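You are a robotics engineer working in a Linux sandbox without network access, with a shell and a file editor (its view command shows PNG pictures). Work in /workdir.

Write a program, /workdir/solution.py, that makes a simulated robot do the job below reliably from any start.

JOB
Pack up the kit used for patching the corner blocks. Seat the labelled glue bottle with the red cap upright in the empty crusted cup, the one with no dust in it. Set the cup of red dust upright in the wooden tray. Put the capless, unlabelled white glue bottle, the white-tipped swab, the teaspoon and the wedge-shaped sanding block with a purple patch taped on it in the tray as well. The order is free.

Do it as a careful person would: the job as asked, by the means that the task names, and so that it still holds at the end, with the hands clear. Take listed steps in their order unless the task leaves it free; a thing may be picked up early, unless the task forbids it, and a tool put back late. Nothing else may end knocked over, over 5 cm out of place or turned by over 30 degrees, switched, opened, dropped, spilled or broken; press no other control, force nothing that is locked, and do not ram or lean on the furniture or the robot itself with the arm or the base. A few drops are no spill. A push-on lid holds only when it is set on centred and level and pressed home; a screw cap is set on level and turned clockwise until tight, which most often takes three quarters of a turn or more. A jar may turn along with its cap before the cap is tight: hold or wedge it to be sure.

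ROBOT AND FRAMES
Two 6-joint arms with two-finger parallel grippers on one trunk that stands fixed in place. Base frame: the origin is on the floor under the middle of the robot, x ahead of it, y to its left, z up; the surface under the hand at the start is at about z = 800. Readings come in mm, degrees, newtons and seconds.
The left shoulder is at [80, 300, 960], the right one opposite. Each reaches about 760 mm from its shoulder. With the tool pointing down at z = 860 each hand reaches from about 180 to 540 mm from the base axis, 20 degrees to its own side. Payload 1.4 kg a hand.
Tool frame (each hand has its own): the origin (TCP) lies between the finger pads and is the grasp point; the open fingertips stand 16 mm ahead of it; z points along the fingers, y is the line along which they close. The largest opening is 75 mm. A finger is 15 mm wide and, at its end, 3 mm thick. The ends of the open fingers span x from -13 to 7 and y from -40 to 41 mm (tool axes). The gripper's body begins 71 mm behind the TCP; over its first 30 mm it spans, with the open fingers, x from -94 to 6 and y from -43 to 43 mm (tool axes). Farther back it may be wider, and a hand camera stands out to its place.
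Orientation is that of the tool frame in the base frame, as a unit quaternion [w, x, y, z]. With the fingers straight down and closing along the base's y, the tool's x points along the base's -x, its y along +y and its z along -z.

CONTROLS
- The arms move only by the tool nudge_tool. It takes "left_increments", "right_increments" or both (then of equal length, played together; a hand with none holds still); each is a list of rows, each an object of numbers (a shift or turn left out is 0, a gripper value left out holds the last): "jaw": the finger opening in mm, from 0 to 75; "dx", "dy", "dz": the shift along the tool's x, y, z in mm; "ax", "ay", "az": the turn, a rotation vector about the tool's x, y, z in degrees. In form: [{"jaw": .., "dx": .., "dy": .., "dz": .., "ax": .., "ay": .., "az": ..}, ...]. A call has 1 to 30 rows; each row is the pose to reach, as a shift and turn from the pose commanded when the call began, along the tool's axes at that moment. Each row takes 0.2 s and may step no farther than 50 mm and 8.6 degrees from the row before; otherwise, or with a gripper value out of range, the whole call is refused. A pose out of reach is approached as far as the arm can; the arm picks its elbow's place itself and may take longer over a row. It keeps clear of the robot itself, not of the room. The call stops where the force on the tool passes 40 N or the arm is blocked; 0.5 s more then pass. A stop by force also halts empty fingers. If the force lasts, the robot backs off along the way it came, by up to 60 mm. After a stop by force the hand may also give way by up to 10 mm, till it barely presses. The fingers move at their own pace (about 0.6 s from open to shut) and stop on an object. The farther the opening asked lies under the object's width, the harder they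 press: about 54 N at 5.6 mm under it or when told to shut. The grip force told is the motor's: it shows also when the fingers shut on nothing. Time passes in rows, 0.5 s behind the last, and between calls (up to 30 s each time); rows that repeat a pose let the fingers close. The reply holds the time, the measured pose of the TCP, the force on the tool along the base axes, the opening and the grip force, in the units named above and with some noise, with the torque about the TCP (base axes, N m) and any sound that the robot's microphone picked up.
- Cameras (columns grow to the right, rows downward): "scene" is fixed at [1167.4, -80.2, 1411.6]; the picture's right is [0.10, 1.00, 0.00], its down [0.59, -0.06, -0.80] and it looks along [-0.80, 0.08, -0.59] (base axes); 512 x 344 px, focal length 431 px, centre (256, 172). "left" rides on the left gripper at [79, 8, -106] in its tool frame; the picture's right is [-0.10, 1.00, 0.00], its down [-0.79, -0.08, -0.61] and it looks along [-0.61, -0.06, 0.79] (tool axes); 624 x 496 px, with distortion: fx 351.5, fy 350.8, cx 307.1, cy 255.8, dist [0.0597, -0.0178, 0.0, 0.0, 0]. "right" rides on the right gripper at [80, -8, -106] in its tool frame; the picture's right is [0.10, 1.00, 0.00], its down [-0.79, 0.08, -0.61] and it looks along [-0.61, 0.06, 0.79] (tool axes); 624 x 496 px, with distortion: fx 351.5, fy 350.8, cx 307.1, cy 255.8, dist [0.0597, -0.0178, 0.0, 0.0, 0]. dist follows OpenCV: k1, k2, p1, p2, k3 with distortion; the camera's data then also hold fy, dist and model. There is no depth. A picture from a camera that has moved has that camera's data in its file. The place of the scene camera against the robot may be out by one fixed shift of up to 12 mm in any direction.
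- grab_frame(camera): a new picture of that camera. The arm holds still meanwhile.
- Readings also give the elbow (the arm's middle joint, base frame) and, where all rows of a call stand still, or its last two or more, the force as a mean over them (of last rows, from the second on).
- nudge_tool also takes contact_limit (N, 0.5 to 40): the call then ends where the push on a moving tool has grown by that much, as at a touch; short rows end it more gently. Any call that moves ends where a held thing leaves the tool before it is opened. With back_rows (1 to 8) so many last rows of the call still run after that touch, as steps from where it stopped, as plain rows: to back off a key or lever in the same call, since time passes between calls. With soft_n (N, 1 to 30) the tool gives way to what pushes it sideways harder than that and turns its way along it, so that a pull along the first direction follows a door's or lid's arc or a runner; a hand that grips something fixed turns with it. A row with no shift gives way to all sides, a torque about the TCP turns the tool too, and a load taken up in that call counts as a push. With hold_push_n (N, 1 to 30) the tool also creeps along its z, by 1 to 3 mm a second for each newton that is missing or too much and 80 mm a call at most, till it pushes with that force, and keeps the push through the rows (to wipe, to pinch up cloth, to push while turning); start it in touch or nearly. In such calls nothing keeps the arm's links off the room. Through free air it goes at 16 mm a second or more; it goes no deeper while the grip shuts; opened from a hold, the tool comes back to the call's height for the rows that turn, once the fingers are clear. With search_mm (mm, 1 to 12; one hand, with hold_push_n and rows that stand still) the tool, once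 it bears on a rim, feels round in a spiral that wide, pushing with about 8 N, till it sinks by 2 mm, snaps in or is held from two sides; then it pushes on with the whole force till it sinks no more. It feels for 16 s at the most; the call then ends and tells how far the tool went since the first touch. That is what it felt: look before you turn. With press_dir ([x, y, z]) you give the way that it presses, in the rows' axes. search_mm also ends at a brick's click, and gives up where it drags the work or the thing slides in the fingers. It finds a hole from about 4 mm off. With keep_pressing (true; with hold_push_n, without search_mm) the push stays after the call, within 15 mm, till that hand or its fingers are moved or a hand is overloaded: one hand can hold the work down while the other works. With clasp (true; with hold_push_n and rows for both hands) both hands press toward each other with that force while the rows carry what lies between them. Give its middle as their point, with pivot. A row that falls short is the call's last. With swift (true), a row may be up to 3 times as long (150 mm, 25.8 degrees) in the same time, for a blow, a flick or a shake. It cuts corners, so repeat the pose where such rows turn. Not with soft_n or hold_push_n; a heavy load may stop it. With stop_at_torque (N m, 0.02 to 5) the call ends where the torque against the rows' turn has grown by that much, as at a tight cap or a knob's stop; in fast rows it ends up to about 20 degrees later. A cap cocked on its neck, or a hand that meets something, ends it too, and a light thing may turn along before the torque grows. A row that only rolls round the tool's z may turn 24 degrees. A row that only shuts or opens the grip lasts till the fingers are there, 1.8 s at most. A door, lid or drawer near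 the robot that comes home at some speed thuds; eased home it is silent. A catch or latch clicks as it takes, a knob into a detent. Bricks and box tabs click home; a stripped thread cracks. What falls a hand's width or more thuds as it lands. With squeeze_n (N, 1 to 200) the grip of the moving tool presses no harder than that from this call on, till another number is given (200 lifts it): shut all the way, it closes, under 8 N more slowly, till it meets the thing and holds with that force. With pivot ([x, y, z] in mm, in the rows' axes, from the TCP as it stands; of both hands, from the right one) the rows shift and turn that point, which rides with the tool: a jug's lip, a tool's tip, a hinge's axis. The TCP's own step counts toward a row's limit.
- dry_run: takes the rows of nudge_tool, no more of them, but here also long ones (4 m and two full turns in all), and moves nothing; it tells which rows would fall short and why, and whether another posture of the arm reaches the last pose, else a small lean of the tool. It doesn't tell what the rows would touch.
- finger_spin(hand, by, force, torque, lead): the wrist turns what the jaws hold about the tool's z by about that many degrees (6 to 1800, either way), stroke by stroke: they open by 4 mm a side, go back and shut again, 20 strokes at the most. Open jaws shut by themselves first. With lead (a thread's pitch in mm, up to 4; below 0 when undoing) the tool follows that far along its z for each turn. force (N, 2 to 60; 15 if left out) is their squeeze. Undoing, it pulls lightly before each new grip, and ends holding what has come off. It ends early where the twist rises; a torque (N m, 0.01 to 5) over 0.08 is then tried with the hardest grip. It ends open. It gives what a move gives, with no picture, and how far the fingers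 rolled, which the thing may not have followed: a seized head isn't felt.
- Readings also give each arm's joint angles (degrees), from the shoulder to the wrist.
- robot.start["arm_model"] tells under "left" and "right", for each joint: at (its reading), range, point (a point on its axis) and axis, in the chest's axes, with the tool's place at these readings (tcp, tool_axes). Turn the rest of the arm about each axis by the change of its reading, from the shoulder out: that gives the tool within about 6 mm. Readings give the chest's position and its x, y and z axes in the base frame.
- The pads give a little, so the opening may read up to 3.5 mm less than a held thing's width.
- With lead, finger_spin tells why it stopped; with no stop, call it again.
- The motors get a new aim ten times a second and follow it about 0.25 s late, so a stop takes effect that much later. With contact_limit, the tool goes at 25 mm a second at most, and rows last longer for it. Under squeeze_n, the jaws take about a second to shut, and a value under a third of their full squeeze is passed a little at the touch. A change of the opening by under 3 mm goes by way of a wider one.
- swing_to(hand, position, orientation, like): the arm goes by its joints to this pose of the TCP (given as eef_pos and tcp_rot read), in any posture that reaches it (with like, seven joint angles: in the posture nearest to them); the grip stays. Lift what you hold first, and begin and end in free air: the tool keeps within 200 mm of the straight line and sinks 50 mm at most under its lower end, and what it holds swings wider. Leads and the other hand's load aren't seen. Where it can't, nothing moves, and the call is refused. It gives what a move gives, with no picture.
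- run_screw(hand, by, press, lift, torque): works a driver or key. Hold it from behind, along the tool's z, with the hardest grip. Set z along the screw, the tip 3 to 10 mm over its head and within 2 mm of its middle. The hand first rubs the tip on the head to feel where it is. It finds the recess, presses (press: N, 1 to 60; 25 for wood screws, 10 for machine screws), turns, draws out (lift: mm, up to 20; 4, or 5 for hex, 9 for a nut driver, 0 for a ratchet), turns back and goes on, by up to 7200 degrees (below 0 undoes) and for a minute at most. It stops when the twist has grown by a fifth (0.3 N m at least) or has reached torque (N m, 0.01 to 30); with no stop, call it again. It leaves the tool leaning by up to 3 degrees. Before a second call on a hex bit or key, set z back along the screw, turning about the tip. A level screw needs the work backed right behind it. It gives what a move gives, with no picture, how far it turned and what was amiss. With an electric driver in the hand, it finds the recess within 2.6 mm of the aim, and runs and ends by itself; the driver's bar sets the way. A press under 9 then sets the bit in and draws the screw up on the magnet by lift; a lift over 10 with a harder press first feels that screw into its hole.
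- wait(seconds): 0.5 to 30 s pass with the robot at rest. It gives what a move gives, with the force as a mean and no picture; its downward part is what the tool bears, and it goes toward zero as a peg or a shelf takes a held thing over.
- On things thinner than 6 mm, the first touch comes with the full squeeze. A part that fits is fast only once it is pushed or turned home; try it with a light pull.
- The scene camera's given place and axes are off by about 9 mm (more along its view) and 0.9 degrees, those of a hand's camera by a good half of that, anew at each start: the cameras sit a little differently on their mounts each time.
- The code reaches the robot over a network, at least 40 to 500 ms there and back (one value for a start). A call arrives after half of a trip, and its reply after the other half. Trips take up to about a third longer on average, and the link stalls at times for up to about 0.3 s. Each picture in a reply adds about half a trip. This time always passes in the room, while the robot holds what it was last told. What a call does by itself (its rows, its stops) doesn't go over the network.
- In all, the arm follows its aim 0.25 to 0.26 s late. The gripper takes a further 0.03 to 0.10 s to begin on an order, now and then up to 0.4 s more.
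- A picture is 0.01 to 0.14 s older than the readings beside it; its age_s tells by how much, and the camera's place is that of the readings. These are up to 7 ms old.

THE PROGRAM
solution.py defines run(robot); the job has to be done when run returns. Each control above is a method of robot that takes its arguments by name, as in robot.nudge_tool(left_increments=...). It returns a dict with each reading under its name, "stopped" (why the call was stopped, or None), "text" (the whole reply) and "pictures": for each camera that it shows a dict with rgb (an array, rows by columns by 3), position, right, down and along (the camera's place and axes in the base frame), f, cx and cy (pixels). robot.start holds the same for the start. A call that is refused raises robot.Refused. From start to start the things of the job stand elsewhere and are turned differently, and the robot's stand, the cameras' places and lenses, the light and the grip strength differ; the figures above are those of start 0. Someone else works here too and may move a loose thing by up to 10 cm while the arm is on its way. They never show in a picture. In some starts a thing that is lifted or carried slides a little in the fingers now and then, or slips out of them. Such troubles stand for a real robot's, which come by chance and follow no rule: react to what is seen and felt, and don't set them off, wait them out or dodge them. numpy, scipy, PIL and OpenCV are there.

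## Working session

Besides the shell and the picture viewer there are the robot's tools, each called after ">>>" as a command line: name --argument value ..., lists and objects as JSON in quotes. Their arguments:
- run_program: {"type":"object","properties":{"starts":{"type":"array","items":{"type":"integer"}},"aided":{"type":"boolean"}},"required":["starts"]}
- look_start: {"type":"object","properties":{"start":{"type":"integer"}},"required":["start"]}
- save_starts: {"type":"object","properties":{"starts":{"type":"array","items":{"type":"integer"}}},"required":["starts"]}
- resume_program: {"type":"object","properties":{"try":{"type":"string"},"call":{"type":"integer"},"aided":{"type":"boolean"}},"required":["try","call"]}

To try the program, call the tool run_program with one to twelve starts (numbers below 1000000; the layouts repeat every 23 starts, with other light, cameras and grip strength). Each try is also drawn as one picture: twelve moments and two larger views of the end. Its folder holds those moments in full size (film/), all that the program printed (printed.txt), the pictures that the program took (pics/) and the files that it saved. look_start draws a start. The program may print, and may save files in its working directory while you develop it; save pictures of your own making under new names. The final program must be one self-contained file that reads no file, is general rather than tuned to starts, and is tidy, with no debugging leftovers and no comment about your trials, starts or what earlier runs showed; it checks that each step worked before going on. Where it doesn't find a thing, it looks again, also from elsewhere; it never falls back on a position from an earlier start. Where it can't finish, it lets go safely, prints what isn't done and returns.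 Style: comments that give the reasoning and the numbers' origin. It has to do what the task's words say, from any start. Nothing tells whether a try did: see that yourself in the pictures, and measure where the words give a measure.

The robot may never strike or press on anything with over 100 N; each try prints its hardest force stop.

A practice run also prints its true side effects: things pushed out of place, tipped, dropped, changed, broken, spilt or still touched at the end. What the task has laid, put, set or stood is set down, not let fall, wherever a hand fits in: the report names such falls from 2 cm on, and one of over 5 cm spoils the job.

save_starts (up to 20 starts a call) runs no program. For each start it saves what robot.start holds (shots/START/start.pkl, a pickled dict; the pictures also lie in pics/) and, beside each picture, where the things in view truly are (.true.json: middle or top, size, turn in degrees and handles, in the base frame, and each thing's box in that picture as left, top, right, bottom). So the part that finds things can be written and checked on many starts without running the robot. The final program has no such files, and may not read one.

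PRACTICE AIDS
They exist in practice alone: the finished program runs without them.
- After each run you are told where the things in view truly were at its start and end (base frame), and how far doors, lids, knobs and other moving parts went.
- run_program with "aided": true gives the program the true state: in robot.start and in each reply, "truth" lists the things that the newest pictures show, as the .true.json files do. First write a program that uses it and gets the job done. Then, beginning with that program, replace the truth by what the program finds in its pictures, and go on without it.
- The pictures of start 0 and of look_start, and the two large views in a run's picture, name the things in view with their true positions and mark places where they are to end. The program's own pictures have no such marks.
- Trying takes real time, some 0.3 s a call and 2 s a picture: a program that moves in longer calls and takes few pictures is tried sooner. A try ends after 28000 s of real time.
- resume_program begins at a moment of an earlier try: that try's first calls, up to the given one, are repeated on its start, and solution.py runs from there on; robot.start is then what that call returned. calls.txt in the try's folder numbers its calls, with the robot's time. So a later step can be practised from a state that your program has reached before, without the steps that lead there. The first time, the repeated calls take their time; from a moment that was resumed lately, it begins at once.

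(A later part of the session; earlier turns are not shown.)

```bash
cd /workdir && cat src/a_geometry.py
```

```text
import contextlib
import itertools
import math

import cv2
import numpy as np
from numpy.linalg import inv, norm
from scipy.spatial import ConvexHull
from scipy.spatial.transform import Rotation

BENCH = 800.0  # height of the work surface, from the task
SIDE = {"left": 1, "right": -1}
OTHER = {"left": "right", "right": "left"}
rng = np.random.default_rng(0)


# ---------------------------------------------------------------- poses
# A pose is a 4 x 4 matrix (mm); turns are rotation vectors in degrees.
# The helpers also take stacks of poses, so that many can be tried at once.

def vec(*components):
    return np.stack(np.broadcast_arrays(*components), -1).astype(float)


def unit(v):
    return v / (norm(v, axis=-1, keepdims=True) + 1e-9)


def frame(position=(0, 0, 0), turn=(0, 0, 0)):
    position, turn = np.broadcast_arrays(position, turn)
    pose = np.zeros(position.shape[:-1] + (4, 4))
    matrices = Rotation.from_rotvec(np.radians(turn).reshape(-1, 3)).as_matrix()
    pose[..., :3, :3] = matrices.reshape(position.shape + (3,))
    pose[..., :3, 3] = position
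    pose[..., 3, 3] = 1
    return pose


def shift(x=0, y=0, z=0):
    return frame(vec(x, y, z))


def spin(x=0, y=0, z=0):
    return frame(turn=vec(x, y, z))


def from_six(six):
    return frame(six[..., :3], six[..., 3:])


def to_six(pose):
    turn = Rotation.from_matrix(pose[..., :3, :3].reshape(-1, 3, 3)).as_rotvec(degrees=True)
    return np.concatenate([pose[..., :3, 3], turn.reshape(pose.shape[:-2] + (3,))], -1)


def apply(pose, points):
    """Points (n x 3) of a pose's own frame, in the frame that the pose is given in."""
    return np.asarray(points, float) @ np.swapaxes(pose[..., :3, :3], -1, -2) + pose[..., None, :3, 3]


def apart(a, b):
    """Distance (mm) and angle (degrees) between two poses."""
    six = to_six(inv(a) @ b)
    return norm(six[..., :3], axis=-1), norm(six[..., 3:], axis=-1)


def lean(pose):
    """How far a pose's z is off the vertical, in degrees."""
    return np.degrees(np.arccos(np.clip(pose[..., 2, 2], -1, 1)))


def grid(*axes):
    return np.array(list(itertools.product(*axes)), float)


# ---------------------------------------------------------------- shapes
# Sizes were measured from pictures of the things. A thing's frame stands at the middle of
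# its foot, with z up and x along its length.

class Part:
    """A convex piece of one colour."""

    def __init__(self, colour, corners):
        self.colour, self.corners = colour, np.array(corners, float)
        hull = ConvexHull(self.corners)
        self.planes = np.unique(hull.equations.round(5), axis=0)
        normals = hull.equations[:, :3]
        self.edges = np.array([
            (self.corners[face[k - 1]], self.corners[face[k - 2]], normals[i], normals[j])
            for i, face in enumerate(hull.simplices) for k, j in enumerate(hull.neighbors[i])
            if i < j and normals[i] @ normals[j] < 0.99999])
        low, high = hull.min_bound, hull.max_bound
        self.middle, self.radius = (low + high) / 2, norm(high - low) / 2
        self.halo = min(0.3 * np.median(high - low), 10)  # how far beside it colours are compared
        points = np.random.default_rng(0).uniform(low, high, (4000, 3))
        self.filling = points[(points @ self.planes[:, :3].T + self.planes[:, 3]).max(1) < 0][:24]

    def edge_samples(self, eye, spacing):
        """Points and directions along the outline and the sharp creases seen from the eye."""
        a, b, n1, n2 = self.edges.transpose(1, 0, 2)
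        front1, front2 = ((eye - a) * n1).sum(1) > 0, ((eye - a) * n2).sum(1) > 0
        seen = (front1 != front2) | (front1 & ((n1 * n2).sum(1) < 0.75))
        a, b = a[seen], b[seen]
        ends = np.cumsum(norm(b - a, axis=1))
        at = np.arange(spacing / 2, ends.max(initial=0), spacing)
        i = np.searchsorted(ends, at)
        along = unit(b - a)[i]
        return b[i] - along * (ends[i] - at)[:, None], along

    def entry(self, eye, points, margin=0.0):
        """Where the ray from the eye (0) through each point (1) enters the part; inf for a miss."""
        depth = np.full(len(points), np.inf)
        near = norm(np.cross(unit(points - eye), self.middle - eye), axis=1) < self.radius + 2 * abs(margin)
        outside = self.planes[:, :3] @ eye + self.planes[:, 3] - margin
        closing = (eye - points[near]) @ self.planes[:, :3].T + 1e-9
        t = outside / closing
        enters = np.where(closing > 0, t, 0).max(1).clip(0)
        depth[near] = np.where(enters < np.where(closing < 0, t, np.inf).min(1), enters, np.inf)
        return depth


def lathe(*rings, sides=24):
    """Corners of a round piece from (radius, height) pairs."""
    angle = np.arange(sides) * 2 * np.pi / sides
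    return np.vstack([vec(r * np.cos(angle), r * np.sin(angle), z) for r, z in rings])


def rod(height, *rings):
    """The same, lying along x at a height."""
    return lathe(*rings, sides=10)[:, [2, 0, 1]] + (0, 0, height)


def strip(colour, *stations):
    """A piece of sheet from (x, half its width, height)."""
    return Part(colour, [(x, side * y, z + t) for x, y, z in stations for side in (1, -1) for t in (0, 1)])


def tray_parts():
    corners = [(1, 1), (-1, 1), (-1, -1), (1, -1)]
    profile = [(104.2, 84, 1), (104.2, 84, 49), (96.5, 76.3, 49), (95.8, 75.6, 8)]
    walls = [Part("tray", [(i * x, j * y, z) for i, j in (corners[k], corners[k - 1]) for x, y, z in profile])
             for k in range(4)]
    return walls + [Part("tray", grid((-96.5, 96.5), (-76.3, 76.3), (1, 7.9)))]


# A finger in sections, in the tool frame: (z, least x, thickness). Its other edge runs along x = 7.
FINGER = np.array([(16, -5, 2.3), (-6, -22.4, 6.3), (-20, -36, 13), (-50, -88, 25), (-58, -88, 28)])


def fingers(opening, sections=FINGER):
    return [Part("hand", [(x, side * (opening / 2 + y), z) for z, back, thick in sections
                          for x in (7, back) for y in (0, thick)]) for side in (1, -1)]


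def hand_parts(opening):
    """What a hand hides in a picture: its fingers, its body and its wrist."""
    return (fingers(opening, FINGER[:2]) + fingers(opening, FINGER[1:])
            + [Part("hand", grid((-94, 8), (-65, 65), (-58, -100))), Part("hand", grid((-110, 0), (-45, 45), (-100, -270)))])


TRAY, CUP, DUST, BLOCK, SWAB, SPOON = "tray", "empty cup", "dust cup", "sanding block", "swab", "teaspoon"
CAPPED, BARE = "labelled bottle", "capless bottle"
BOTTLE = [Part("white", lathe((12.5, 0), (16.4, 3), (16.4, 49), (13.5, 58), (9, 66), (6.3, 73))),
          Part("white", lathe((6.3, 72), (5.8, 81), sides=12))]
PARTS = {
    TRAY: tray_parts(),
    CUP: [Part("cup", lathe((35, 0), (39.3, 5), (40.3, 61.7))), Part("cup", lathe((38.3, 60), (38.3, 61.8)))],
    DUST: [Part("cup", lathe((30, 0), (33.8, 5), (34.6, 63.7))), Part("dust", lathe((32.7, 62), (32.7, 63.8)))],
    CAPPED: BOTTLE + [Part("cap", lathe((6, 83.5), (6, 107), sides=12))],
    BARE: BOTTLE + [Part("white", lathe((2.6, 81), (1.3, 104), sides=8))],
    BLOCK: [Part("block", [(i * x, y, z) for i in (1, -1) for y in (-15.3, 15.3) for x, z in ((41.7, 0), (7, 35.8))]),
            Part("patch", [(-x, y, 43 - 1.032 * x + t) for x in (13, 39) for y in (-12, 12) for t in (-1, 0.3)])],
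    SWAB: [Part("stick", rod(3.5, (2.1, -86), (2.1, 68))),
           Part("white", rod(4.5, (2.5, 64.5), (4.1, 70), (4.6, 76), (3.7, 82), (1, 86)))],
    SPOON: [Part("steel", lathe((1, 9.9), (0.6, 2)) * (22.9, 13.9, 1) + (48, 0, 0)),
            strip("handle", (25, 1.5, 12.5), (-50, 4.1, 0)), strip("handle", (-49, 4.1, 0), (-66, 4.1, 1.5), (-69, 2, 1.7))],
}
ROUND = (CUP, DUST, CAPPED, BARE)
CORNERS = {name: np.vstack([part.corners for part in parts]) for name, parts in PARTS.items()}
# For keeping clear: boxes (x range, y range, z range). For round things x stands for the radius.
ANY = (-999, 999)
SOLIDS = {
    TRAY: [((96, 104.5), (-84, 84), (0, 50)), ((-104.5, -96), (-84, 84), (0, 50)),
           ((-104, 104), (76, 84.5), (0, 50)), ((-104, 104), (-84.5, -76), (0, 50))],
    CUP: [((37, 42), ANY, (0, 63))],
    DUST: [((32, 35.5), ANY, (0, 64)), ((-33, 33), ANY, (0, 39))],
    CAPPED: [((-17, 16.5), ANY, (0, 56)), ((-11, 11), ANY, (0, 68)), ((-6, 6), ANY, (0, 107))],
    BARE: [((-17, 16.5), ANY, (0, 56)), ((-11, 11), ANY, (0, 68)), ((-6, 6), ANY, (0, 104))],
    BLOCK: [((-x, x), (-15.5, 15.5), (0, z)) for x, z in ((42, 10), (30, 23), (16, 36))],
    SWAB: [((-86, 66), (-2, 2), (0, 6)), ((66, 86), (-5, 5), (0, 9))],
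    SPOON: [((-70, 25), (-4, 4), (0, 13)), ((25, 71), (-14, 14), (0, 10))],
}
# Points that stand for each thing when it is tested against the others.
SKINS = {
    TRAY: grid((-100, 0, 100), (-80, 0, 80), (25,)),
    CUP: lathe((40, 3), (41, 62), sides=12),
    DUST: lathe((33, 1), (35, 30), (36, 63), sides=14),
    CAPPED: lathe((16, 1), (16.5, 25), (16.5, 50), (6, 78), (6, 107), sides=8),
    BARE: lathe((16, 1), (16.5, 25), (16.5, 50), (6, 78), (2, 104), sides=8),
    BLOCK: np.vstack([grid((-42, -21, 0, 21, 42), (-15.5, 15.5), (1,)), grid((-7, 7), (-15.5, 15.5), (35,))]),
    SWAB: grid(np.linspace(-86, 86, 16), (-2, 2), (3,)),
    SPOON: np.vstack([grid(np.linspace(-70, 25, 8), (-3, 3), (4,)), lathe((1, 5), sides=10) * (22.5, 14.2, 1) + (48, 0, 0)]),
}


def gap(name, pose, points):
    """Distance of points from a thing; below zero inside it."""
    local = apply(inv(pose), points)
    if name in ROUND:
        local = vec(np.hypot(local[..., 0], local[..., 1]), 0, local[..., 2])
    gaps = []
    for box in np.array(SOLIDS[name]):
        x, y, z = (abs(local[..., k] - box[k].mean()) - np.ptp(box[k]) / 2 for k in range(3))
        most = np.maximum(x, np.maximum(y, z))
        gaps.append(np.where(most < 0, most, np.sqrt(x.clip(0) ** 2 + y.clip(0) ** 2 + z.clip(0) ** 2)))
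    return np.min(gaps, axis=0)


def laid(name, turn):
    """A thing turned over and laid on z = 0, with the middle of its main part over the origin."""
    corners = apply(frame(turn=turn), PARTS[name][0].corners)
    return frame((*-corners.mean(0)[:2], -corners[:, 2].min()), turn)


# The ways in which a thing can come to rest, the usual one first. A dropped bottle mostly
# lies; the block may land on either flank or on either slope (which rises at 46 degrees).
FALLS = {CAPPED: [(0, 90, 0)], BARE: [(0, 90, 0)], BLOCK: [(90, 0, 0), (-90, 0, 0), (0, 134, 0), (0, -134, 0)]}
STANCES = {name: [np.eye(4)] + [laid(name, turn) for turn in FALLS.get(name, [])] for name in PARTS}


def stance(name, pose):
    return max(STANCES[name], key=lambda lie: lie[2, :3] @ pose[2, :3])


def fallen(name, pose):
    return stance(name, pose) is not STANCES[name][0]


def footing(name, pose):
    """The level frame under a thing's middle, however it lies."""
    return pose @ inv(stance(name, pose))


# ---------------------------------------------------------------- arms
# Links and ranges are those of robot.start["arm_model"]. Joints: azimuth, shoulder, elbow,
# wrist pitch, wrist swing, roll.
UPPER_ARM, FOREARM, ELBOW_STRAIGHT = 264, math.hypot(60, 245), math.degrees(math.atan2(60, 245))
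JOINT_LOW, JOINT_HIGH = np.array([(-140, -88, 2, -88, -88, -118), (140, 118, 175, 88, 88, 118)])


def shoulder(hand):
    return np.array([60, 300 * SIDE[hand], 960])


def azimuth(hand, point):
    offset = point[..., :2] - shoulder(hand)[:2]
    return np.degrees(np.arctan2(offset[..., 1], offset[..., 0]))


def forward(hand, joints):
    around, upper, elbow, pitch, swing, roll = np.moveaxis(joints, -1, 0)
    return (frame(shoulder(hand), vec(0, 0, around)) @ frame((20, 0, 0), vec(0, upper, 0))
            @ frame((0, 0, UPPER_ARM), vec(0, elbow, 0)) @ frame((-60, 0, 245), vec(0, pitch, 0))
            @ frame((0, 0, 73.8), vec(-swing, 0, 0)) @ spin(z=roll) @ shift(44, 0, 166.5))


def inverse(hand, tool):
    """Joint angles for a tool pose, and the distance from shoulder to wrist that it needs."""
    wrist = apply(tool, [(-44, 0, -166.5)])[..., 0, :]
    around = azimuth(hand, wrist)
    axes = spin(z=-around) @ tool
    pitch = np.arctan2(axes[..., 0, 2], axes[..., 2, 2]) % (2 * np.pi)
    swing, roll = np.arcsin(axes[..., 1, 2].clip(-1, 1)), np.arctan2(axes[..., 1, 0], axes[..., 1, 1])
    wrist = wrist - shoulder(hand)
    out = np.hypot(wrist[..., 0], wrist[..., 1]) - 20 - 73.8 * np.sin(pitch)
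    up = wrist[..., 2] - 73.8 * np.cos(pitch)
    span = np.hypot(out, up)
    bend = np.arccos(np.clip((span ** 2 - UPPER_ARM ** 2 - FOREARM ** 2) / (2 * UPPER_ARM * FOREARM), -1, 1))
    upper = np.arctan2(out, up) - np.arctan2(FOREARM * np.sin(bend), UPPER_ARM + FOREARM * np.cos(bend))
    upper, elbow, pitch, swing, roll = np.degrees([upper, bend, pitch, swing, roll])
    elbow = elbow + ELBOW_STRAIGHT
    return vec(around, upper, elbow, pitch - upper - elbow, swing, roll), span


def pointing(position, heading, tilt):
    """A tool pose whose fingers lean from straight down toward a heading; the camera trails behind."""
    return frame(position, vec(0, 0, heading)) @ spin(y=180 - np.asarray(tilt))
```

```bash
cd /workdir && cat src/b_vision.py
```

```text
# ---------------------------------------------------------------- pictures
# Colours are taken as logarithms and against the bench in the same picture, which takes out
# exposure and colour cast. Channels: brightness, warmth log(R/B), pinkness log(R B / G G).
COLOURS = {  # mean and spread of each surface, measured over many lights
    "bench": ((-0.06, 0.00, 0.000), (0.22, 0.035, 0.018)),
    "tray": ((-0.10, 0.33, -0.080), (0.45, 0.090, 0.035)),
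    "cup": ((-0.35, 0.03, -0.050), (0.35, 0.080, 0.022)),
    "dust": ((-0.65, 0.26, 0.150), (0.35, 0.120, 0.060)),
    "white": ((0.18, -0.21, -0.035), (0.32, 0.065, 0.035)),
    "cap": ((-0.55, 0.72, 0.640), (0.45, 0.280, 0.220)),
    "block": ((0.17, 0.03, -0.050), (0.25, 0.100, 0.030)),
    "patch": ((0.10, -0.03, 0.130), (0.30, 0.090, 0.055)),
    "stick": ((0.00, 0.27, -0.160), (0.25, 0.130, 0.070)),
    "steel": ((-0.30, -0.13, -0.025), (0.45, 0.060, 0.035)),
    "handle": ((-0.30, -0.12, -0.020), (0.40, 0.060, 0.035)),
    "hand": ((-1.15, -0.11, -0.010), (0.28, 0.090, 0.030)),
    "floor": ((-0.25, -0.15, 0.020), (0.18, 0.025, 0.016)),
}
# A search starts from how a thing looks in plan: its main colour, the height at which to slice,
# half its length and width there, the step for turning that slice, and further turns to try.
SLICES = {
    TRAY: ("tray", 25, 104, 84, 10, [0]),
    CUP: ("cup", 33, 38, 38, 180, [0]),
    DUST: ("cup", 33, 33, 33, 180, [0]),
    CAPPED: ("white", 35, 16, 16, 180, [0]),
    BARE: ("white", 35, 16, 16, 180, [0]),
    BLOCK: ("block", 15, 30, 16, 30, range(0, 360, 30)),
    SWAB: ("stick", 4, 78, 2.5, 4, [0, 180]),
    SPOON: ("steel", 7, 68, 5, 6, [0, 180]),
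}
LYING_BOTTLE = ("white", 16, 32, 16, 15, [0, 180])
TWINS = {CUP: DUST, DUST: CUP, CAPPED: BARE, BARE: CAPPED}  # things that may be taken for each other
ROUGHNESS = {TRAY: 1.2, CUP: 0.8, DUST: 0.8, SPOON: 0.7}  # mm by which rounded or crusted edges stray from the shapes
DUST_DEPTH = 25  # the dust lies this far under the cup's rim
# The weight of colour beside edges in a score. Colour tells things apart, but close to a hand
# its shadow and its mirror image spoil it, so a thing once found is followed mostly by its edges.
FINDING, FOLLOWING = 0.5, 0.2


class View:
    """One picture, with its camera's pose and the known things that stand in the way."""

    def __init__(self, picture, hands):
        self.hands = hands  # each hand's parts at its present opening
        self.pose, self.blockers = None, {}  # set by the World; blockers: name -> (parts, pose)
        self.focal = np.array([picture["f"], picture.get("fy", picture["f"])])
        self.centre = np.array([picture["cx"], picture["cy"]]) - 0.5
        self.dist = picture.get("dist", (0, 0))[:2]
        self.size = np.array(picture["rgb"].shape[1::-1])
        logs = np.log(cv2.GaussianBlur(picture["rgb"].astype(np.float32), (0, 0), 0.8) + 8)
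        red, green, blue = cv2.split(logs)
        self.colour = np.dstack([logs.mean(2), red - blue, red + blue - 2 * green])
        # Edges of hue count too: wood on wood differs little in brightness.
        layers = np.dstack([logs.mean(2), 3 * cv2.GaussianBlur(np.dstack([red - green, green - blue]), (0, 0), 0.9)])
        gx, gy = cv2.Sobel(layers, -1, 1, 0) / 8, cv2.Sobel(layers, -1, 0, 1) / 8
        self.tensor = np.dstack([(gx * gx).sum(2), (gx * gy).sum(2), (gy * gy).sum(2)])
        self.glare = np.clip(cv2.blur(picture["rgb"].max(2).astype(np.float32), (3, 3)) - 240, 0, 12) / 12
        self.like = {}

    def classify(self, bench_colour):
        """Work out, for each colour, how like it each pixel is (0 to 1)."""
        colour = self.colour - np.float32(bench_colour)
        density = {}
        for name, (mean, spread) in COLOURS.items():
            d = (colour - np.float32(mean)) / np.float32(spread)
            # Student's t: its long tails allow for glare and shade.
            density[name] = (1 + np.einsum("ijk,ijk->ij", d, d) / 4) ** -3.5 / math.prod(spread)
        # Several colours overlap, so the likeliest is only a weak rival; the grounds are full ones.
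        rivals = 0.3 * np.max(list(density.values()), axis=0) + 6
        ground = density.pop("bench") + density["tray"]
        backdrop = ground + density.pop("floor") + density["hand"]
        for name, own in density.items():
            kin = density["tray"] if name in ("tray", "stick") else own if name == "hand" else 0
            self.like[name] = 1.3 * own / (own + rivals + backdrop - kin)
        for name, chance in (("block", 0.7), ("white", 0.7), ("patch", 0.3), ("stick", 0.3)):
            self.like[name] = np.maximum(self.like[name], chance * self.glare)  # burnt out, pale things lose their hue
        self.like["ground"] = 1.3 * ground / (0.7 * ground + 2 * rivals)

    def pixels(self, points, pose=np.eye(4)):
        seen = apply(inv(self.pose) @ pose, points)
        flat = seen[..., :2] / np.maximum(seen[..., 2:], 1)
        r2 = np.minimum((flat * flat).sum(-1, keepdims=True), 2.5)
        return flat * (1 + self.dist[0] * r2 + self.dist[1] * r2 * r2) * self.focal + self.centre

    def shows(self, points, but=None):
        """Which points are in the picture and hidden by no known thing, but for the named one."""
        pixels = self.pixels(points)
        shown = ((pixels > 3) & (pixels < self.size - 4)).all(1) & (apply(inv(self.pose), points)[:, 2] > 20)
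        for name, (parts, pose) in self.blockers.items():
            if name != but:
                eye, local = (inv(pose) @ self.pose)[:3, 3], apply(inv(pose), points)
                for part in parts:
                    shown &= part.entry(eye, local, 1.5 if name in SIDE else -0.5) > 1
        return shown

    @staticmethod
    def sample(image, pixels):
        where = pixels.reshape(-1, pixels.shape[-2], 2).astype(np.float32)
        values = cv2.remap(image, where, None, cv2.INTER_LINEAR, borderMode=cv2.BORDER_REPLICATE)
        return values.reshape(pixels.shape[:-1] + image.shape[2:])

    def edge(self, pixels, normals):
        """Strength of an edge that runs square to the normal, less what runs along it."""
        t, nx, ny = self.sample(self.tensor, pixels), normals[..., 0], normals[..., 1]
        across = t[..., 0] * nx * nx + 2 * t[..., 1] * nx * ny + t[..., 2] * ny * ny
        return (np.sqrt(abs(across)) - np.sqrt(abs(t[..., 0] + t[..., 2] - across))).clip(0)


def sureness(strength):
    """Edge strength on a scale from 0 to 1; the grain of the wood stays under the half."""
    return strength / (strength + 0.02)


class Outline:
    """What a thing near a pose must show in a view: edges, and probes of colour on and beside it."""

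    def __init__(self, view, name, pose, parts=None, spacing=5):
        self.view, parts = view, parts or PARTS[name]
        eye = (inv(pose) @ view.pose)[:3, 3]
        self.pixel = norm(eye - parts[0].middle) / view.focal[0]  # mm that a pixel covers
        step = max(spacing * self.pixel, spacing * parts[0].radius / 100)
        samples = [part.edge_samples(eye, step) for part in parts]
        points, along = (np.vstack(column) for column in zip(*samples))
        probes = [part.filling for part in parts]
        for part, (at, direction) in zip(parts, samples):
            aside = unit(np.cross(direction, at - eye)) * max(part.halo, 3 * self.pixel)
            probes += [(at + aside)[::2], (at - aside)[::2]]
        probes = np.vstack(probes)

        front = np.min([part.entry(eye, points, -0.4) for part in parts], axis=0) > 1
        shown = front & view.shows(apply(pose, points), name)
        self.points, self.along = points[shown], along[shown]
        self.share = shown.sum() / max(front.sum(), 1)  # how much of the thing is in sight

        depth = np.array([part.entry(eye, probes) for part in parts])
        colours = np.where(np.isfinite(depth.min(0)), np.array([part.colour for part in parts])[depth.argmin(0)], "")
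        if name == DUST:  # a ray into the mouth meets the dust or, if it is flat, the far wall
            rays = probes - eye
            on_dust = eye + rays * ((64 - DUST_DEPTH - eye[2]) / rays[:, 2:])
            colours[(colours == "dust") & (norm(on_dust[:, :2], axis=1) > 31)] = "cup"
        shown = view.shows(apply(pose, probes), name)
        self.beside = probes[shown & (colours == "")]
        groups = {part.colour: probes[shown & (colours == part.colour)] for part in parts}
        self.on = {colour: group for colour, group in groups.items() if len(group) >= 3}
        self.main = parts[0].colour
        # What tells the thing from its likes (tip, cap, bowl) must show; patch and dust may face away.
        self.whole = self.share * math.prod(0.85 if colour in ("patch", "dust") else 0.5
                                            for colour in groups if colour not in self.on)
        self.usable = len(self.points) >= 8 and len(self.beside) >= 3 and len(self.on) > 0

    def normals(self, poses):
        pixels = self.view.pixels(self.points, poses)
        return pixels, unit(self.view.pixels(self.points + self.along, poses) - pixels)[..., ::-1] * (1, -1)

    def colour_fit(self, poses):
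        """Each colour where it belongs (the worst counts most), and plain ground beside the thing."""
        def share(colour, probes):
            return self.view.sample(self.view.like[colour], self.view.pixels(probes, poses)).mean(-1)

        on = len(self.on) / sum(1 / (share(colour, probes) + 0.03) for colour, probes in self.on.items())
        return on * (1 - share(self.main, self.beside)).clip(0) * (0.4 + 0.6 * share("ground", self.beside))

    def edge_fit(self, poses):
        return sureness(self.view.edge(*self.normals(poses))).mean(-1)

    def score(self, poses, hue):
        return self.edge_fit(poses) * (self.colour_fit(poses) + 0.003) ** hue


def likeness(view, name, pose):
    """How surely a picture shows this very thing at a pose."""
    outline = Outline(view, name, pose)
    return outline.score(pose, FINDING) * outline.whole ** 0.7 if outline.usable else 0.0


def climb(view, name, pose, spread, rounds, hue, parts=None):
    """Random search round a pose, narrower each round. `spread` (6 x 6) turns unit noise into
    shifts and turns of the thing. Gives the best score and pose."""
    score = 0.0
    for i in range(rounds):
        outline = Outline(view, name, pose, parts)
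        if not outline.usable:
            return 0.0, pose
        steps = rng.normal(size=(250, 6)) @ spread.T * 0.55 ** i
        steps[0] = 0
        poses = pose @ from_six(steps)
        scores = outline.score(poses, hue)
        score, pose = scores.max(), poses[scores.argmax()]
    return score, pose


def level_spread(name, pose, along, across, turn):
    """A spread of shifts over the bench and turns about the vertical, in the thing's own axes."""
    lie = stance(name, pose)
    return to_six(inv(lie) @ from_six(np.diag([along, across, 0, 0, 0, turn]) / 100) @ lie).T * 100


def twin_likeness(view, name, pose):
    """How well the thing's look-alike would fit in its stead."""
    if name not in TWINS:
        return 0.0
    _, pose = climb(view, TWINS[name], pose, level_spread(name, pose, 5, 5, 2), 3, FINDING)
    return likeness(view, TWINS[name], pose)


def blobs(view, plan, low, high, ground):
    """Rough footings, best first, where a level slice through the picture looks like the plan."""
    colour, height, length, width, turn_step, _ = plan
    step, rim = max(2, width / 5), max(7, width / 2)
    xs, ys = (np.arange(a - length, b + length, step) for a, b in zip(low, high))
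    points = vec(xs[:, None], ys, height)
    points[..., 2] += ground(points)
    pixels = view.pixels(points)
    inside = ((pixels > 0) & (pixels < view.size)).all(-1)
    like, plain = (view.sample(view.like[c], pixels) * inside for c in (colour, "ground"))
    span = np.arange(-(length + rim) // step, (length + rim) // step + 2) * step
    turns, fits = range(0, 180, turn_step), []
    for turn in turns:
        x, y, _ = abs(apply(spin(z=-turn), vec(span[:, None], span, 0))).transpose(2, 0, 1)
        beyond = np.hypot(x, y) - length if length == width else np.maximum(x - length, y - width)
        on, beside = (k / k.sum() for k in (beyond < 0, (beyond > step) & (beyond < step + rim)))
        fits.append(cv2.filter2D(like, -1, on - 0.7 * beside) * (0.3 + cv2.filter2D(plain, -1, beside)))
    fit, turn = np.max(fits, axis=0), np.take(turns, np.argmax(fits, axis=0))
    peak = (fit == cv2.dilate(fit, np.ones((11, 11)))) & (fit > 0.03)
    peak &= ((points[..., :2] >= low) & (points[..., :2] <= high)).all(-1)
    order = np.argsort(-fit[peak])[:40]
    return frame(points[peak] - (0, 0, height), vec(0, 0, turn[peak]))[order] if peak.any() else []


def search(view, name, lie, low, high, ground, barred, most=5):
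    """Find a thing resting in a given stance anywhere in a rectangle. Gives the best score and pose."""
    plan = LYING_BOTTLE if name in ROUND and fallen(name, lie) else SLICES[name]
    _, _, length, width, turn_step, turns = plan
    spread = level_spread(name, lie, min(0.3 * length, 12), min(0.4 * width + 1, 12), 0.4 * (turn_step % 180))
    starts = [foot for foot in blobs(view, plan, low, high, ground) if not barred(foot @ lie)][:most]

    def attempt(pose, spread, rounds):
        pose = climb(view, name, pose, spread, rounds, FINDING)[1]
        return likeness(view, name, pose) * (not barred(pose)), pose

    tries = sorted((attempt(foot @ spin(z=turn) @ lie, spread, 1) for foot in starts for turn in turns), key=lambda t: -t[0])
    tries = sorted((attempt(pose, 0.7 * spread, 4) for _, pose in tries[:most]), key=lambda t: -t[0])
    return next(((score, pose) for score, pose in tries if score > twin_likeness(view, name, pose)), (0.0, None))


def measure(view, name, pose, doubt, parts=None):
    """Fit all six freedoms of a thing to the edges near its outline.

    Gives the pose and rows A, z that sum up the evidence: A d = z +- 1 for a further small
    move d of the thing. A single picture leaves some freedoms open, and A says which;
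    `doubt` (a covariance) only keeps those from wandering during the fit."""
    start, restraint = pose, inv(doubt)
    for reach in (5, 4, 3, 2.5, 2):  # pixels searched on either side of the outline
        outline = Outline(view, name, pose, parts, spacing=3)
        if not outline.usable:
            return None
        pixels, normals = outline.normals(pose)
        offsets = np.arange(-reach, reach + 0.1, 0.25)
        across = pixels[:, None] + offsets[:, None] * normals[:, None]
        sideways = normals[:, None, ::-1] * (1, -1)
        strength = np.mean([view.edge(across + k * sideways, normals[:, None]) for k in (-1.5, 0, 1.5)], axis=0)
        best = (strength * np.exp(-0.5 * (offsets / reach) ** 2)).argmax(1)
        found = offsets[best]
        # An edge is good to half a pixel and to the truth of the shape. Neighbours err alike,
        # so a whole outline counts as about 50 separate readings.
        depth = apply(inv(view.pose) @ pose, outline.points)[:, 2]
        noise = 0.5 ** 2 + (ROUGHNESS.get(name, 0.4) * view.focal[0] / depth) ** 2
        trust = sureness(strength[np.arange(len(best)), best]) ** 2 * (abs(found) < reach) / noise
        trust *= min(1, 50 * outline.share / len(best))
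        moved = view.pixels(outline.points, pose @ from_six(0.05 * np.eye(6)))
        slope = ((moved - pixels) * normals).sum(-1).T / 0.05
        step = np.zeros(6)
        for _ in range(4):
            weight = trust / (1 + ((found - slope @ step) / (reach / 3)) ** 2)
            information = slope.T @ (slope * weight[:, None])
            pull = slope.T @ (weight * found)
            step = np.linalg.solve(information + restraint, pull - restraint @ to_six(inv(start) @ pose))
        pose = pose @ from_six(step)
    # However many edges agree, a shape is true only to 1 % in size (and so in distance) and
    # to a degree or so; a long thing's turn is better known.
    sight = (inv(pose) @ view.pose)[:3, 3]
    floor = np.diag([0.3 ** 2 + (0.4 * outline.pixel) ** 2] * 3 + [(60 / np.ptp(outline.points, axis=0).max()) ** 2] * 3)
    floor[:3, :3] += np.outer(sight, sight) * 0.01 ** 2
    damp = inv(np.eye(6) + information @ floor)
    values, vectors = np.linalg.eigh(damp @ information)
    roots = np.sqrt(values.clip(1e-6))
    return pose, roots[:, None] * vectors.T, vectors.T @ damp @ (pull - information @ step) / roots
```

```bash
cd /workdir && cat src/c_world.py
```

```text
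# ---------------------------------------------------------------- what is where
FLOORS = {TRAY: 8, CUP: 3}  # thickness of their bottoms
BENCH_AREA = np.array([(280, -520), (830, 470)])  # all that an arm could reach
HEAP = 250  # the heap of corner blocks begins no nearer than this behind the tray's middle
BENCH_POINTS = grid(range(430, 740, 12), range(-400, 330, 15), (BENCH,))
FOUND = 0.38  # in finding, true matches mostly score 0.45 to 0.75, chance ones under 0.35
PROVEN = 0.33  # the same, for a thing whose place another picture gave
# In following, bare bench scores about 0.15, and a true match at least a tenth more than this:
KEPT = {TRAY: 0.48, CUP: 0.4, DUST: 0.4, CAPPED: 0.33, BARE: 0.31, BLOCK: 0.37, SWAB: 0.48, SPOON: 0.42}
PLAY = np.array([1.5, 1.5, 1.5, 0.4, 0.4, 0.4])  # what a hand's error changes by from posture to posture
# A held thing moves mostly in the plane of the pads: a little as it is gripped, and hardly at
# all from look to look, unless it slides.
SEATING, CREEP = (1.5, 0.5, 1.5, 1.5, 1.5, 1.5), (0.8, 0.2, 0.8, 0.3, 0.3, 0.3)


def camera_pose(picture):
    return np.vstack([np.column_stack([picture[k] for k in ("right", "down", "along", "position")]), (0, 0, 0, 1)])


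def read_pose(reply, hand):
    turn = Rotation.from_quat(np.roll(reply[hand + "_tcp_rot"], -1)).as_rotvec(degrees=True)
    return frame(reply[hand + "_eef_pos"], turn)


class World:
    """A Kalman filter over the poses of the things and the errors of the cameras and joints.

    Readings are degrees and millimetres off, but a hand's camera sees both its fingertips and
    things of known size standing on the bench, which fixes where the fingers truly are."""

    def __init__(self, robot):
        self.robot = robot
        start = robot.start
        blocks = ["scene", *PARTS, *itertools.product(SIDE, ("joints", "play", "mount"))]
        self.block = {key: slice(6 * i, 6 * i + 6) for i, key in enumerate(blocks)}
        self.error = np.zeros(6 * len(blocks))
        self.cover = np.zeros((len(self.error),) * 2)
        self.foot, self.holder = {}, {}  # what carries each thing: a level frame on the bench, or a hand
        self.anchor = {}  # the pose of each known thing in that frame
        self.upset = set()  # things that were dropped or missed, and so may have fallen over
        self.proven = set()  # things that a hand's camera has told from their likes
        self.bench = {camera: [] for camera in start["pictures"]}  # its colour in each picture so far
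        self.scene = camera_pose(start["pictures"]["scene"])
        self.reset("scene", (10, 10, 12, 1, 1, 1))
        self.joints, self.opening, self.mount, self.calibrated = {}, {}, {}, dict.fromkeys(SIDE, 0)
        for hand in SIDE:
            self.mount[hand] = inv(read_pose(start, hand)) @ camera_pose(start["pictures"][hand])
            self.joints[hand] = inverse(hand, read_pose(start, hand))[0]
            self.reset((hand, "joints"), (1, 1, 1, 2, 2, 2))
            self.reset((hand, "play"), PLAY)
            self.reset((hand, "mount"), (4, 4, 4, 0.6, 0.6, 0.6))
        self.read(start)

    def reset(self, key, spread):
        block = self.block[key]
        self.error[block] = self.cover[block] = self.cover[:, block] = 0
        self.loosen(key, spread)

    def loosen(self, key, spread):
        self.cover[self.block[key], self.block[key]] += np.diag(np.square(spread))

    def read(self, reply):
        for hand in SIDE:
            self.opening[hand] = reply[hand + "_opening"]
            self.move_to(hand, read_pose(reply, hand))

    def move_to(self, hand, reading):
        """The farther a hand has gone, the less its last error says about the next."""
        distance, angle = apart(forward(hand, self.joints[hand]), reading)
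        keep, block = math.exp(-distance / 400 - angle / 90), self.block[hand, "play"]
        self.error[block] *= keep
        self.cover[block] *= keep
        self.cover[:, block] *= keep
        self.loosen((hand, "play"), PLAY * math.sqrt(1 - keep ** 2))
        self.joints[hand] = inverse(hand, reading)[0]

    def pose(self, key, error=None):
        """The true pose of a hand or a thing."""
        error = self.error if error is None else error
        if key in SIDE:
            joints = self.joints[key] + error[..., self.block[key, "joints"]]
            return forward(key, joints) @ from_six(error[..., self.block[key, "play"]])
        carrier = self.pose(self.holder[key], error) if key in self.holder else self.foot[key]
        return carrier @ from_six(error[..., self.block[key]]) @ self.anchor[key]

    def place(self, name):
        return footing(name, self.pose(name))[:3, 3]

    def camera(self, name, error=None):
        error = self.error if error is None else error
        if name == "scene":
            return self.scene @ from_six(error[..., self.block[name]])
        return self.pose(name, error) @ self.mount[name] @ from_six(error[..., self.block[name, "mount"]])

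    def joints_for(self, hand, tools):
        """What the joints will read when the hand truly has these poses, and the arm's span then."""
        joints, span = inverse(hand, tools @ inv(from_six(self.error[self.block[hand, "play"]])))
        return joints - self.error[self.block[hand, "joints"]], span

    def standing(self, but=None):
        return {name: self.pose(name) for name in self.anchor if name not in self.holder and name != but}

    def within(self, name, points):
        """Which points lie over the inside of the tray or of the empty cup."""
        local = apply(inv(self.pose(name)), points)[..., :2]
        return (abs(local) < (96.5, 76.5)).all(-1) if name == TRAY else norm(local, axis=-1) < 38.5

    def inside(self, name, box):
        return name in self.anchor and box in self.anchor and bool(self.within(box, self.place(name)[None])[0])

    def held(self, hand):
        return next((name for name, holder in self.holder.items() if holder == hand), None)

    def ground(self, points, but=None):
        height = np.full(points.shape[:-1], BENCH)
        for name, floor in FLOORS.items():
            if name in self.anchor and name != but:
                height += floor * self.within(name, points)
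        return height

    def stand(self, name, pose, doubt):
        """Note a thing as resting near this pose, to within `doubt` mm."""
        self.holder.pop(name, None)
        self.anchor[name], foot = stance(name, pose), footing(name, pose)
        turn = math.degrees(math.atan2(foot[1, 0], foot[0, 0]))
        self.foot[name] = frame((*foot[:2, 3], self.ground(foot[None, :3, 3], name)[0]), (0, 0, turn))
        self.reset(name, (doubt, doubt, 0.4, 0.3, 0.3, 0 if name in ROUND and not fallen(name, pose) else doubt / 2))

    def hold(self, name, hand, grip):
        self.holder[name], self.anchor[name] = hand, inv(grip)
        self.reset(name, SEATING)
        self.upset.discard(name)

    def mistrust(self, name):
        self.proven.discard(name)
        self.upset.add(name)

    def forget(self, name):
        self.holder.pop(name, None)
        self.anchor.pop(name, None)
        self.mistrust(name)

    def relative(self, camera, key, origin):
        """Where a camera should see a thing, as a small move from `origin`, and how each error bears on that."""
        errors = self.error + 0.01 * np.eye(len(self.error) + 1, len(self.error), -1)
        seen = to_six(inv(origin) @ inv(self.camera(camera, errors)) @ self.pose(key, errors))
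        return seen[0], (seen[1:] - seen[0]).T / 0.01

    def doubt(self, view, camera, key):
        """Covariance of where a camera should see a thing, in the thing's own axes."""
        _, slope = self.relative(camera, key, inv(view.pose) @ self.pose(key))
        return slope @ self.cover @ slope.T

    def absorb(self, view, camera, key, pose, parts=None):
        """Measure a thing closely and update the filter, unless that goes against all known so far."""
        fit = measure(view, key, pose, self.doubt(view, camera, key) + np.eye(6), parts)
        if fit is None:
            return False
        pose, rows, values = fit
        expected, slope = self.relative(camera, key, inv(view.pose) @ pose)
        rows, surprise = rows @ slope, values - rows @ expected
        spread = rows @ self.cover @ rows.T
        chi_square = surprise @ np.linalg.solve(spread + np.eye(6), surprise)
        if chi_square > 45:
            return False
        gain = self.cover @ rows.T @ inv(spread + np.eye(6) * max(1, chi_square / 6))  # odd readings count less
        self.error += gain @ surprise
        self.cover -= gain @ rows @ self.cover
        self.aim(view, camera)
        return True

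    def aim(self, view, camera):
        """Bring a view up to date with the filter."""
        view.pose = self.camera(camera)
        view.blockers = {name: (PARTS[name], self.pose(name)) for name in self.anchor}
        view.blockers.update({hand: (view.hands[hand], self.pose(hand)) for hand in SIDE})

    def follow(self, view, camera, key, parts=None):
        """Search for a thing as far round its expected pose as the filter is in doubt."""
        pose = self.pose(key)
        values, vectors = np.linalg.eigh(self.doubt(view, camera, key))
        spread = vectors * np.sqrt(values.clip(0)) * 1.3
        rounds = 3 + int(math.log2(1 + norm(spread[:3]) / 2))
        return max((climb(view, key, pose, spread, rounds, FOLLOWING, parts) for _ in range(rounds - 2)), key=lambda t: t[0])

    def barred(self, view, name, pose):
        """Whether a match must be false, since the thing can't stand there."""
        others, place = self.standing(but=name), footing(name, pose)[:3, 3]
        if (place[:2] < BENCH_AREA[0]).any() or (place[:2] > BENCH_AREA[1]).any():
            return True
        boxes = [box for box in FLOORS if box in others and self.within(box, place[None])[0]]
        if (boxes and name in FLOORS) or (CUP in boxes and name == DUST):
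            return True
        # The corner blocks heaped behind the kit have the sanding block's shape, but no patch.
        if name == BLOCK and TRAY in others and place[0] - others[TRAY][0, 3] > HEAP:
            return "patch" not in Outline(view, name, pose).on
        points = apply(pose, np.vstack([SKINS[name], PARTS[name][0].filling]))
        return any(gap(other, at, points).min() < -5 or (other in ROUND and other != CUP and norm(at[:3, 3] - place) < 25)
                   for other, at in others.items())

    def seek(self, view, name, area):
        """Search an area for a thing that stands free of the others."""
        matches = [search(view, name, lie, *area, lambda points: self.ground(points, name), lambda pose: self.barred(view, name, pose))
                   for lie in STANCES[name][:None if name in self.upset else 1]]
        return max(matches, key=lambda match: match[0])

    def snap(self, camera):
        picture = self.robot.grab_frame(camera=camera)["pictures"][camera]
        if camera in SIDE:
            self.move_to(camera, camera_pose(picture) @ inv(self.mount[camera]))
        view = View(picture, {hand: hand_parts(self.opening[hand]) for hand in SIDE})
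        self.aim(view, camera)
        # A camera keeps its exposure, so earlier pictures stand in where little bench shows.
        pixels = view.pixels(BENCH_POINTS[view.shows(BENCH_POINTS)])
        if len(pixels) >= 40:
            self.bench[camera].append(np.median(view.sample(view.colour, pixels), axis=0))
        view.classify(np.median(self.bench[camera][-5:] or [np.median(view.colour[-100:], axis=(0, 1))], axis=0))
        return view

    def roam(self, view, camera, name, keenly):
        """The best match for a thing that has slid in the fingers or been moved, by up to 10 cm."""
        pose = self.pose(name)
        if name in self.holder:  # each is held over its balance, so it slides straight down
            spread = self.relative(camera, name, inv(view.pose) @ pose)[1][:, self.block[name]] * SEATING
            return max((climb(view, name, shift(z=-drop) @ pose, spread, 3, FOLLOWING) for drop in range(6, 31, 4)),
                       key=lambda match: match[0])
        score, there = self.seek(view, name, (pose[:2, 3] - 130, pose[:2, 3] + 130))
        matches = [climb(view, name, there, level_spread(name, there, 1.5, 1.5, 1), 2, FOLLOWING)] if score > FOUND else []
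        if keenly:  # colour can't be relied on from close by, so edges alone are tried as well
            matches += [climb(view, name, pose, level_spread(name, pose, 12, 12, 8) * k, 6, FOLLOWING) for k in (1, 1, 2.5, 2.5)]
        enough = min(0.4, 0.7 * Outline(view, name, pose).share)
        matches = [(score, at) for score, at in matches
                   if Outline(view, name, at).share > enough and not self.barred(view, name, at)]
        return max(matches, key=lambda match: match[0], default=(0.0, pose))

    def relocate(self, name, pose):
        if name in self.holder:
            return self.hold(name, self.holder[name], inv(pose) @ self.pose(self.holder[name]))
        was = self.pose(name)
        riders = {other: at for other, at in self.standing(but=name).items() if name in FLOORS and self.inside(other, name)}
        self.stand(name, pose, 15)
        if apart(was, pose)[0] > 25 or stance(name, was) is not stance(name, pose):
            self.proven.discard(name)
        for other, at in riders.items():
            self.stand(other, self.pose(name) @ inv(was) @ at, 10)

    def look(self, camera, *focus):
        """Take a picture and learn from it, with most care for the things in focus.
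        Gives the score of each thing that it shows, and 0 for one that it should show but doesn't."""
        view = self.snap(camera)
        if camera in SIDE and self.opening[camera] > 70 and self.calibrated[camera] < 3:
            tips = fingers(self.opening[camera], FINGER[:2])
            score, pose = self.follow(view, camera, camera, parts=tips)
            self.calibrated[camera] += bool(score > PROVEN and self.absorb(view, camera, camera, pose, tips))

        # Large things first: they fix the camera, and the search for the small ones narrows.
        scores, doubtful = {}, []
        for name in [name for name in PARTS if name in self.anchor]:
            outline = Outline(view, name, self.pose(name))
            if not outline.usable or outline.share < (0.15 if name in focus else 0.3):
                continue
            if name in self.holder:
                self.loosen(name, CREEP)
            scores[name], pose = self.follow(view, camera, name)
            if name in focus or not (scores[name] > KEPT[name] + 0.12 and self.absorb(view, camera, name, pose)):
                doubtful.append(name)

        for name in doubtful:
            score, pose = self.follow(view, camera, name)
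            other, there = self.roam(view, camera, name, name in focus)
            # The fingers' own edges flatter false matches in the hand, so a slide has to be plain.
            lead = other - score - 0.1 * (name in self.holder)
            stays = score > KEPT[name] and lead < 0.06 and self.absorb(view, camera, name, pose)
            if not stays and other > KEPT[name] and lead > -0.03:
                self.relocate(name, there)
                self.absorb(view, camera, name, there)
                score = other
            scores[name] = score * (score > KEPT[name])

        for name in [name for name in PARTS if name not in self.anchor]:
            score, pose = self.seek(view, name, BENCH_AREA)
            if score > FOUND:
                self.stand(name, pose, 40)
                self.absorb(view, camera, name, pose)
                scores[name] = score
        if camera in SIDE:
            self.proven.update(name for name in scores if scores[name] and likeness(view, name, self.pose(name)) > PROVEN)
        return scores
```

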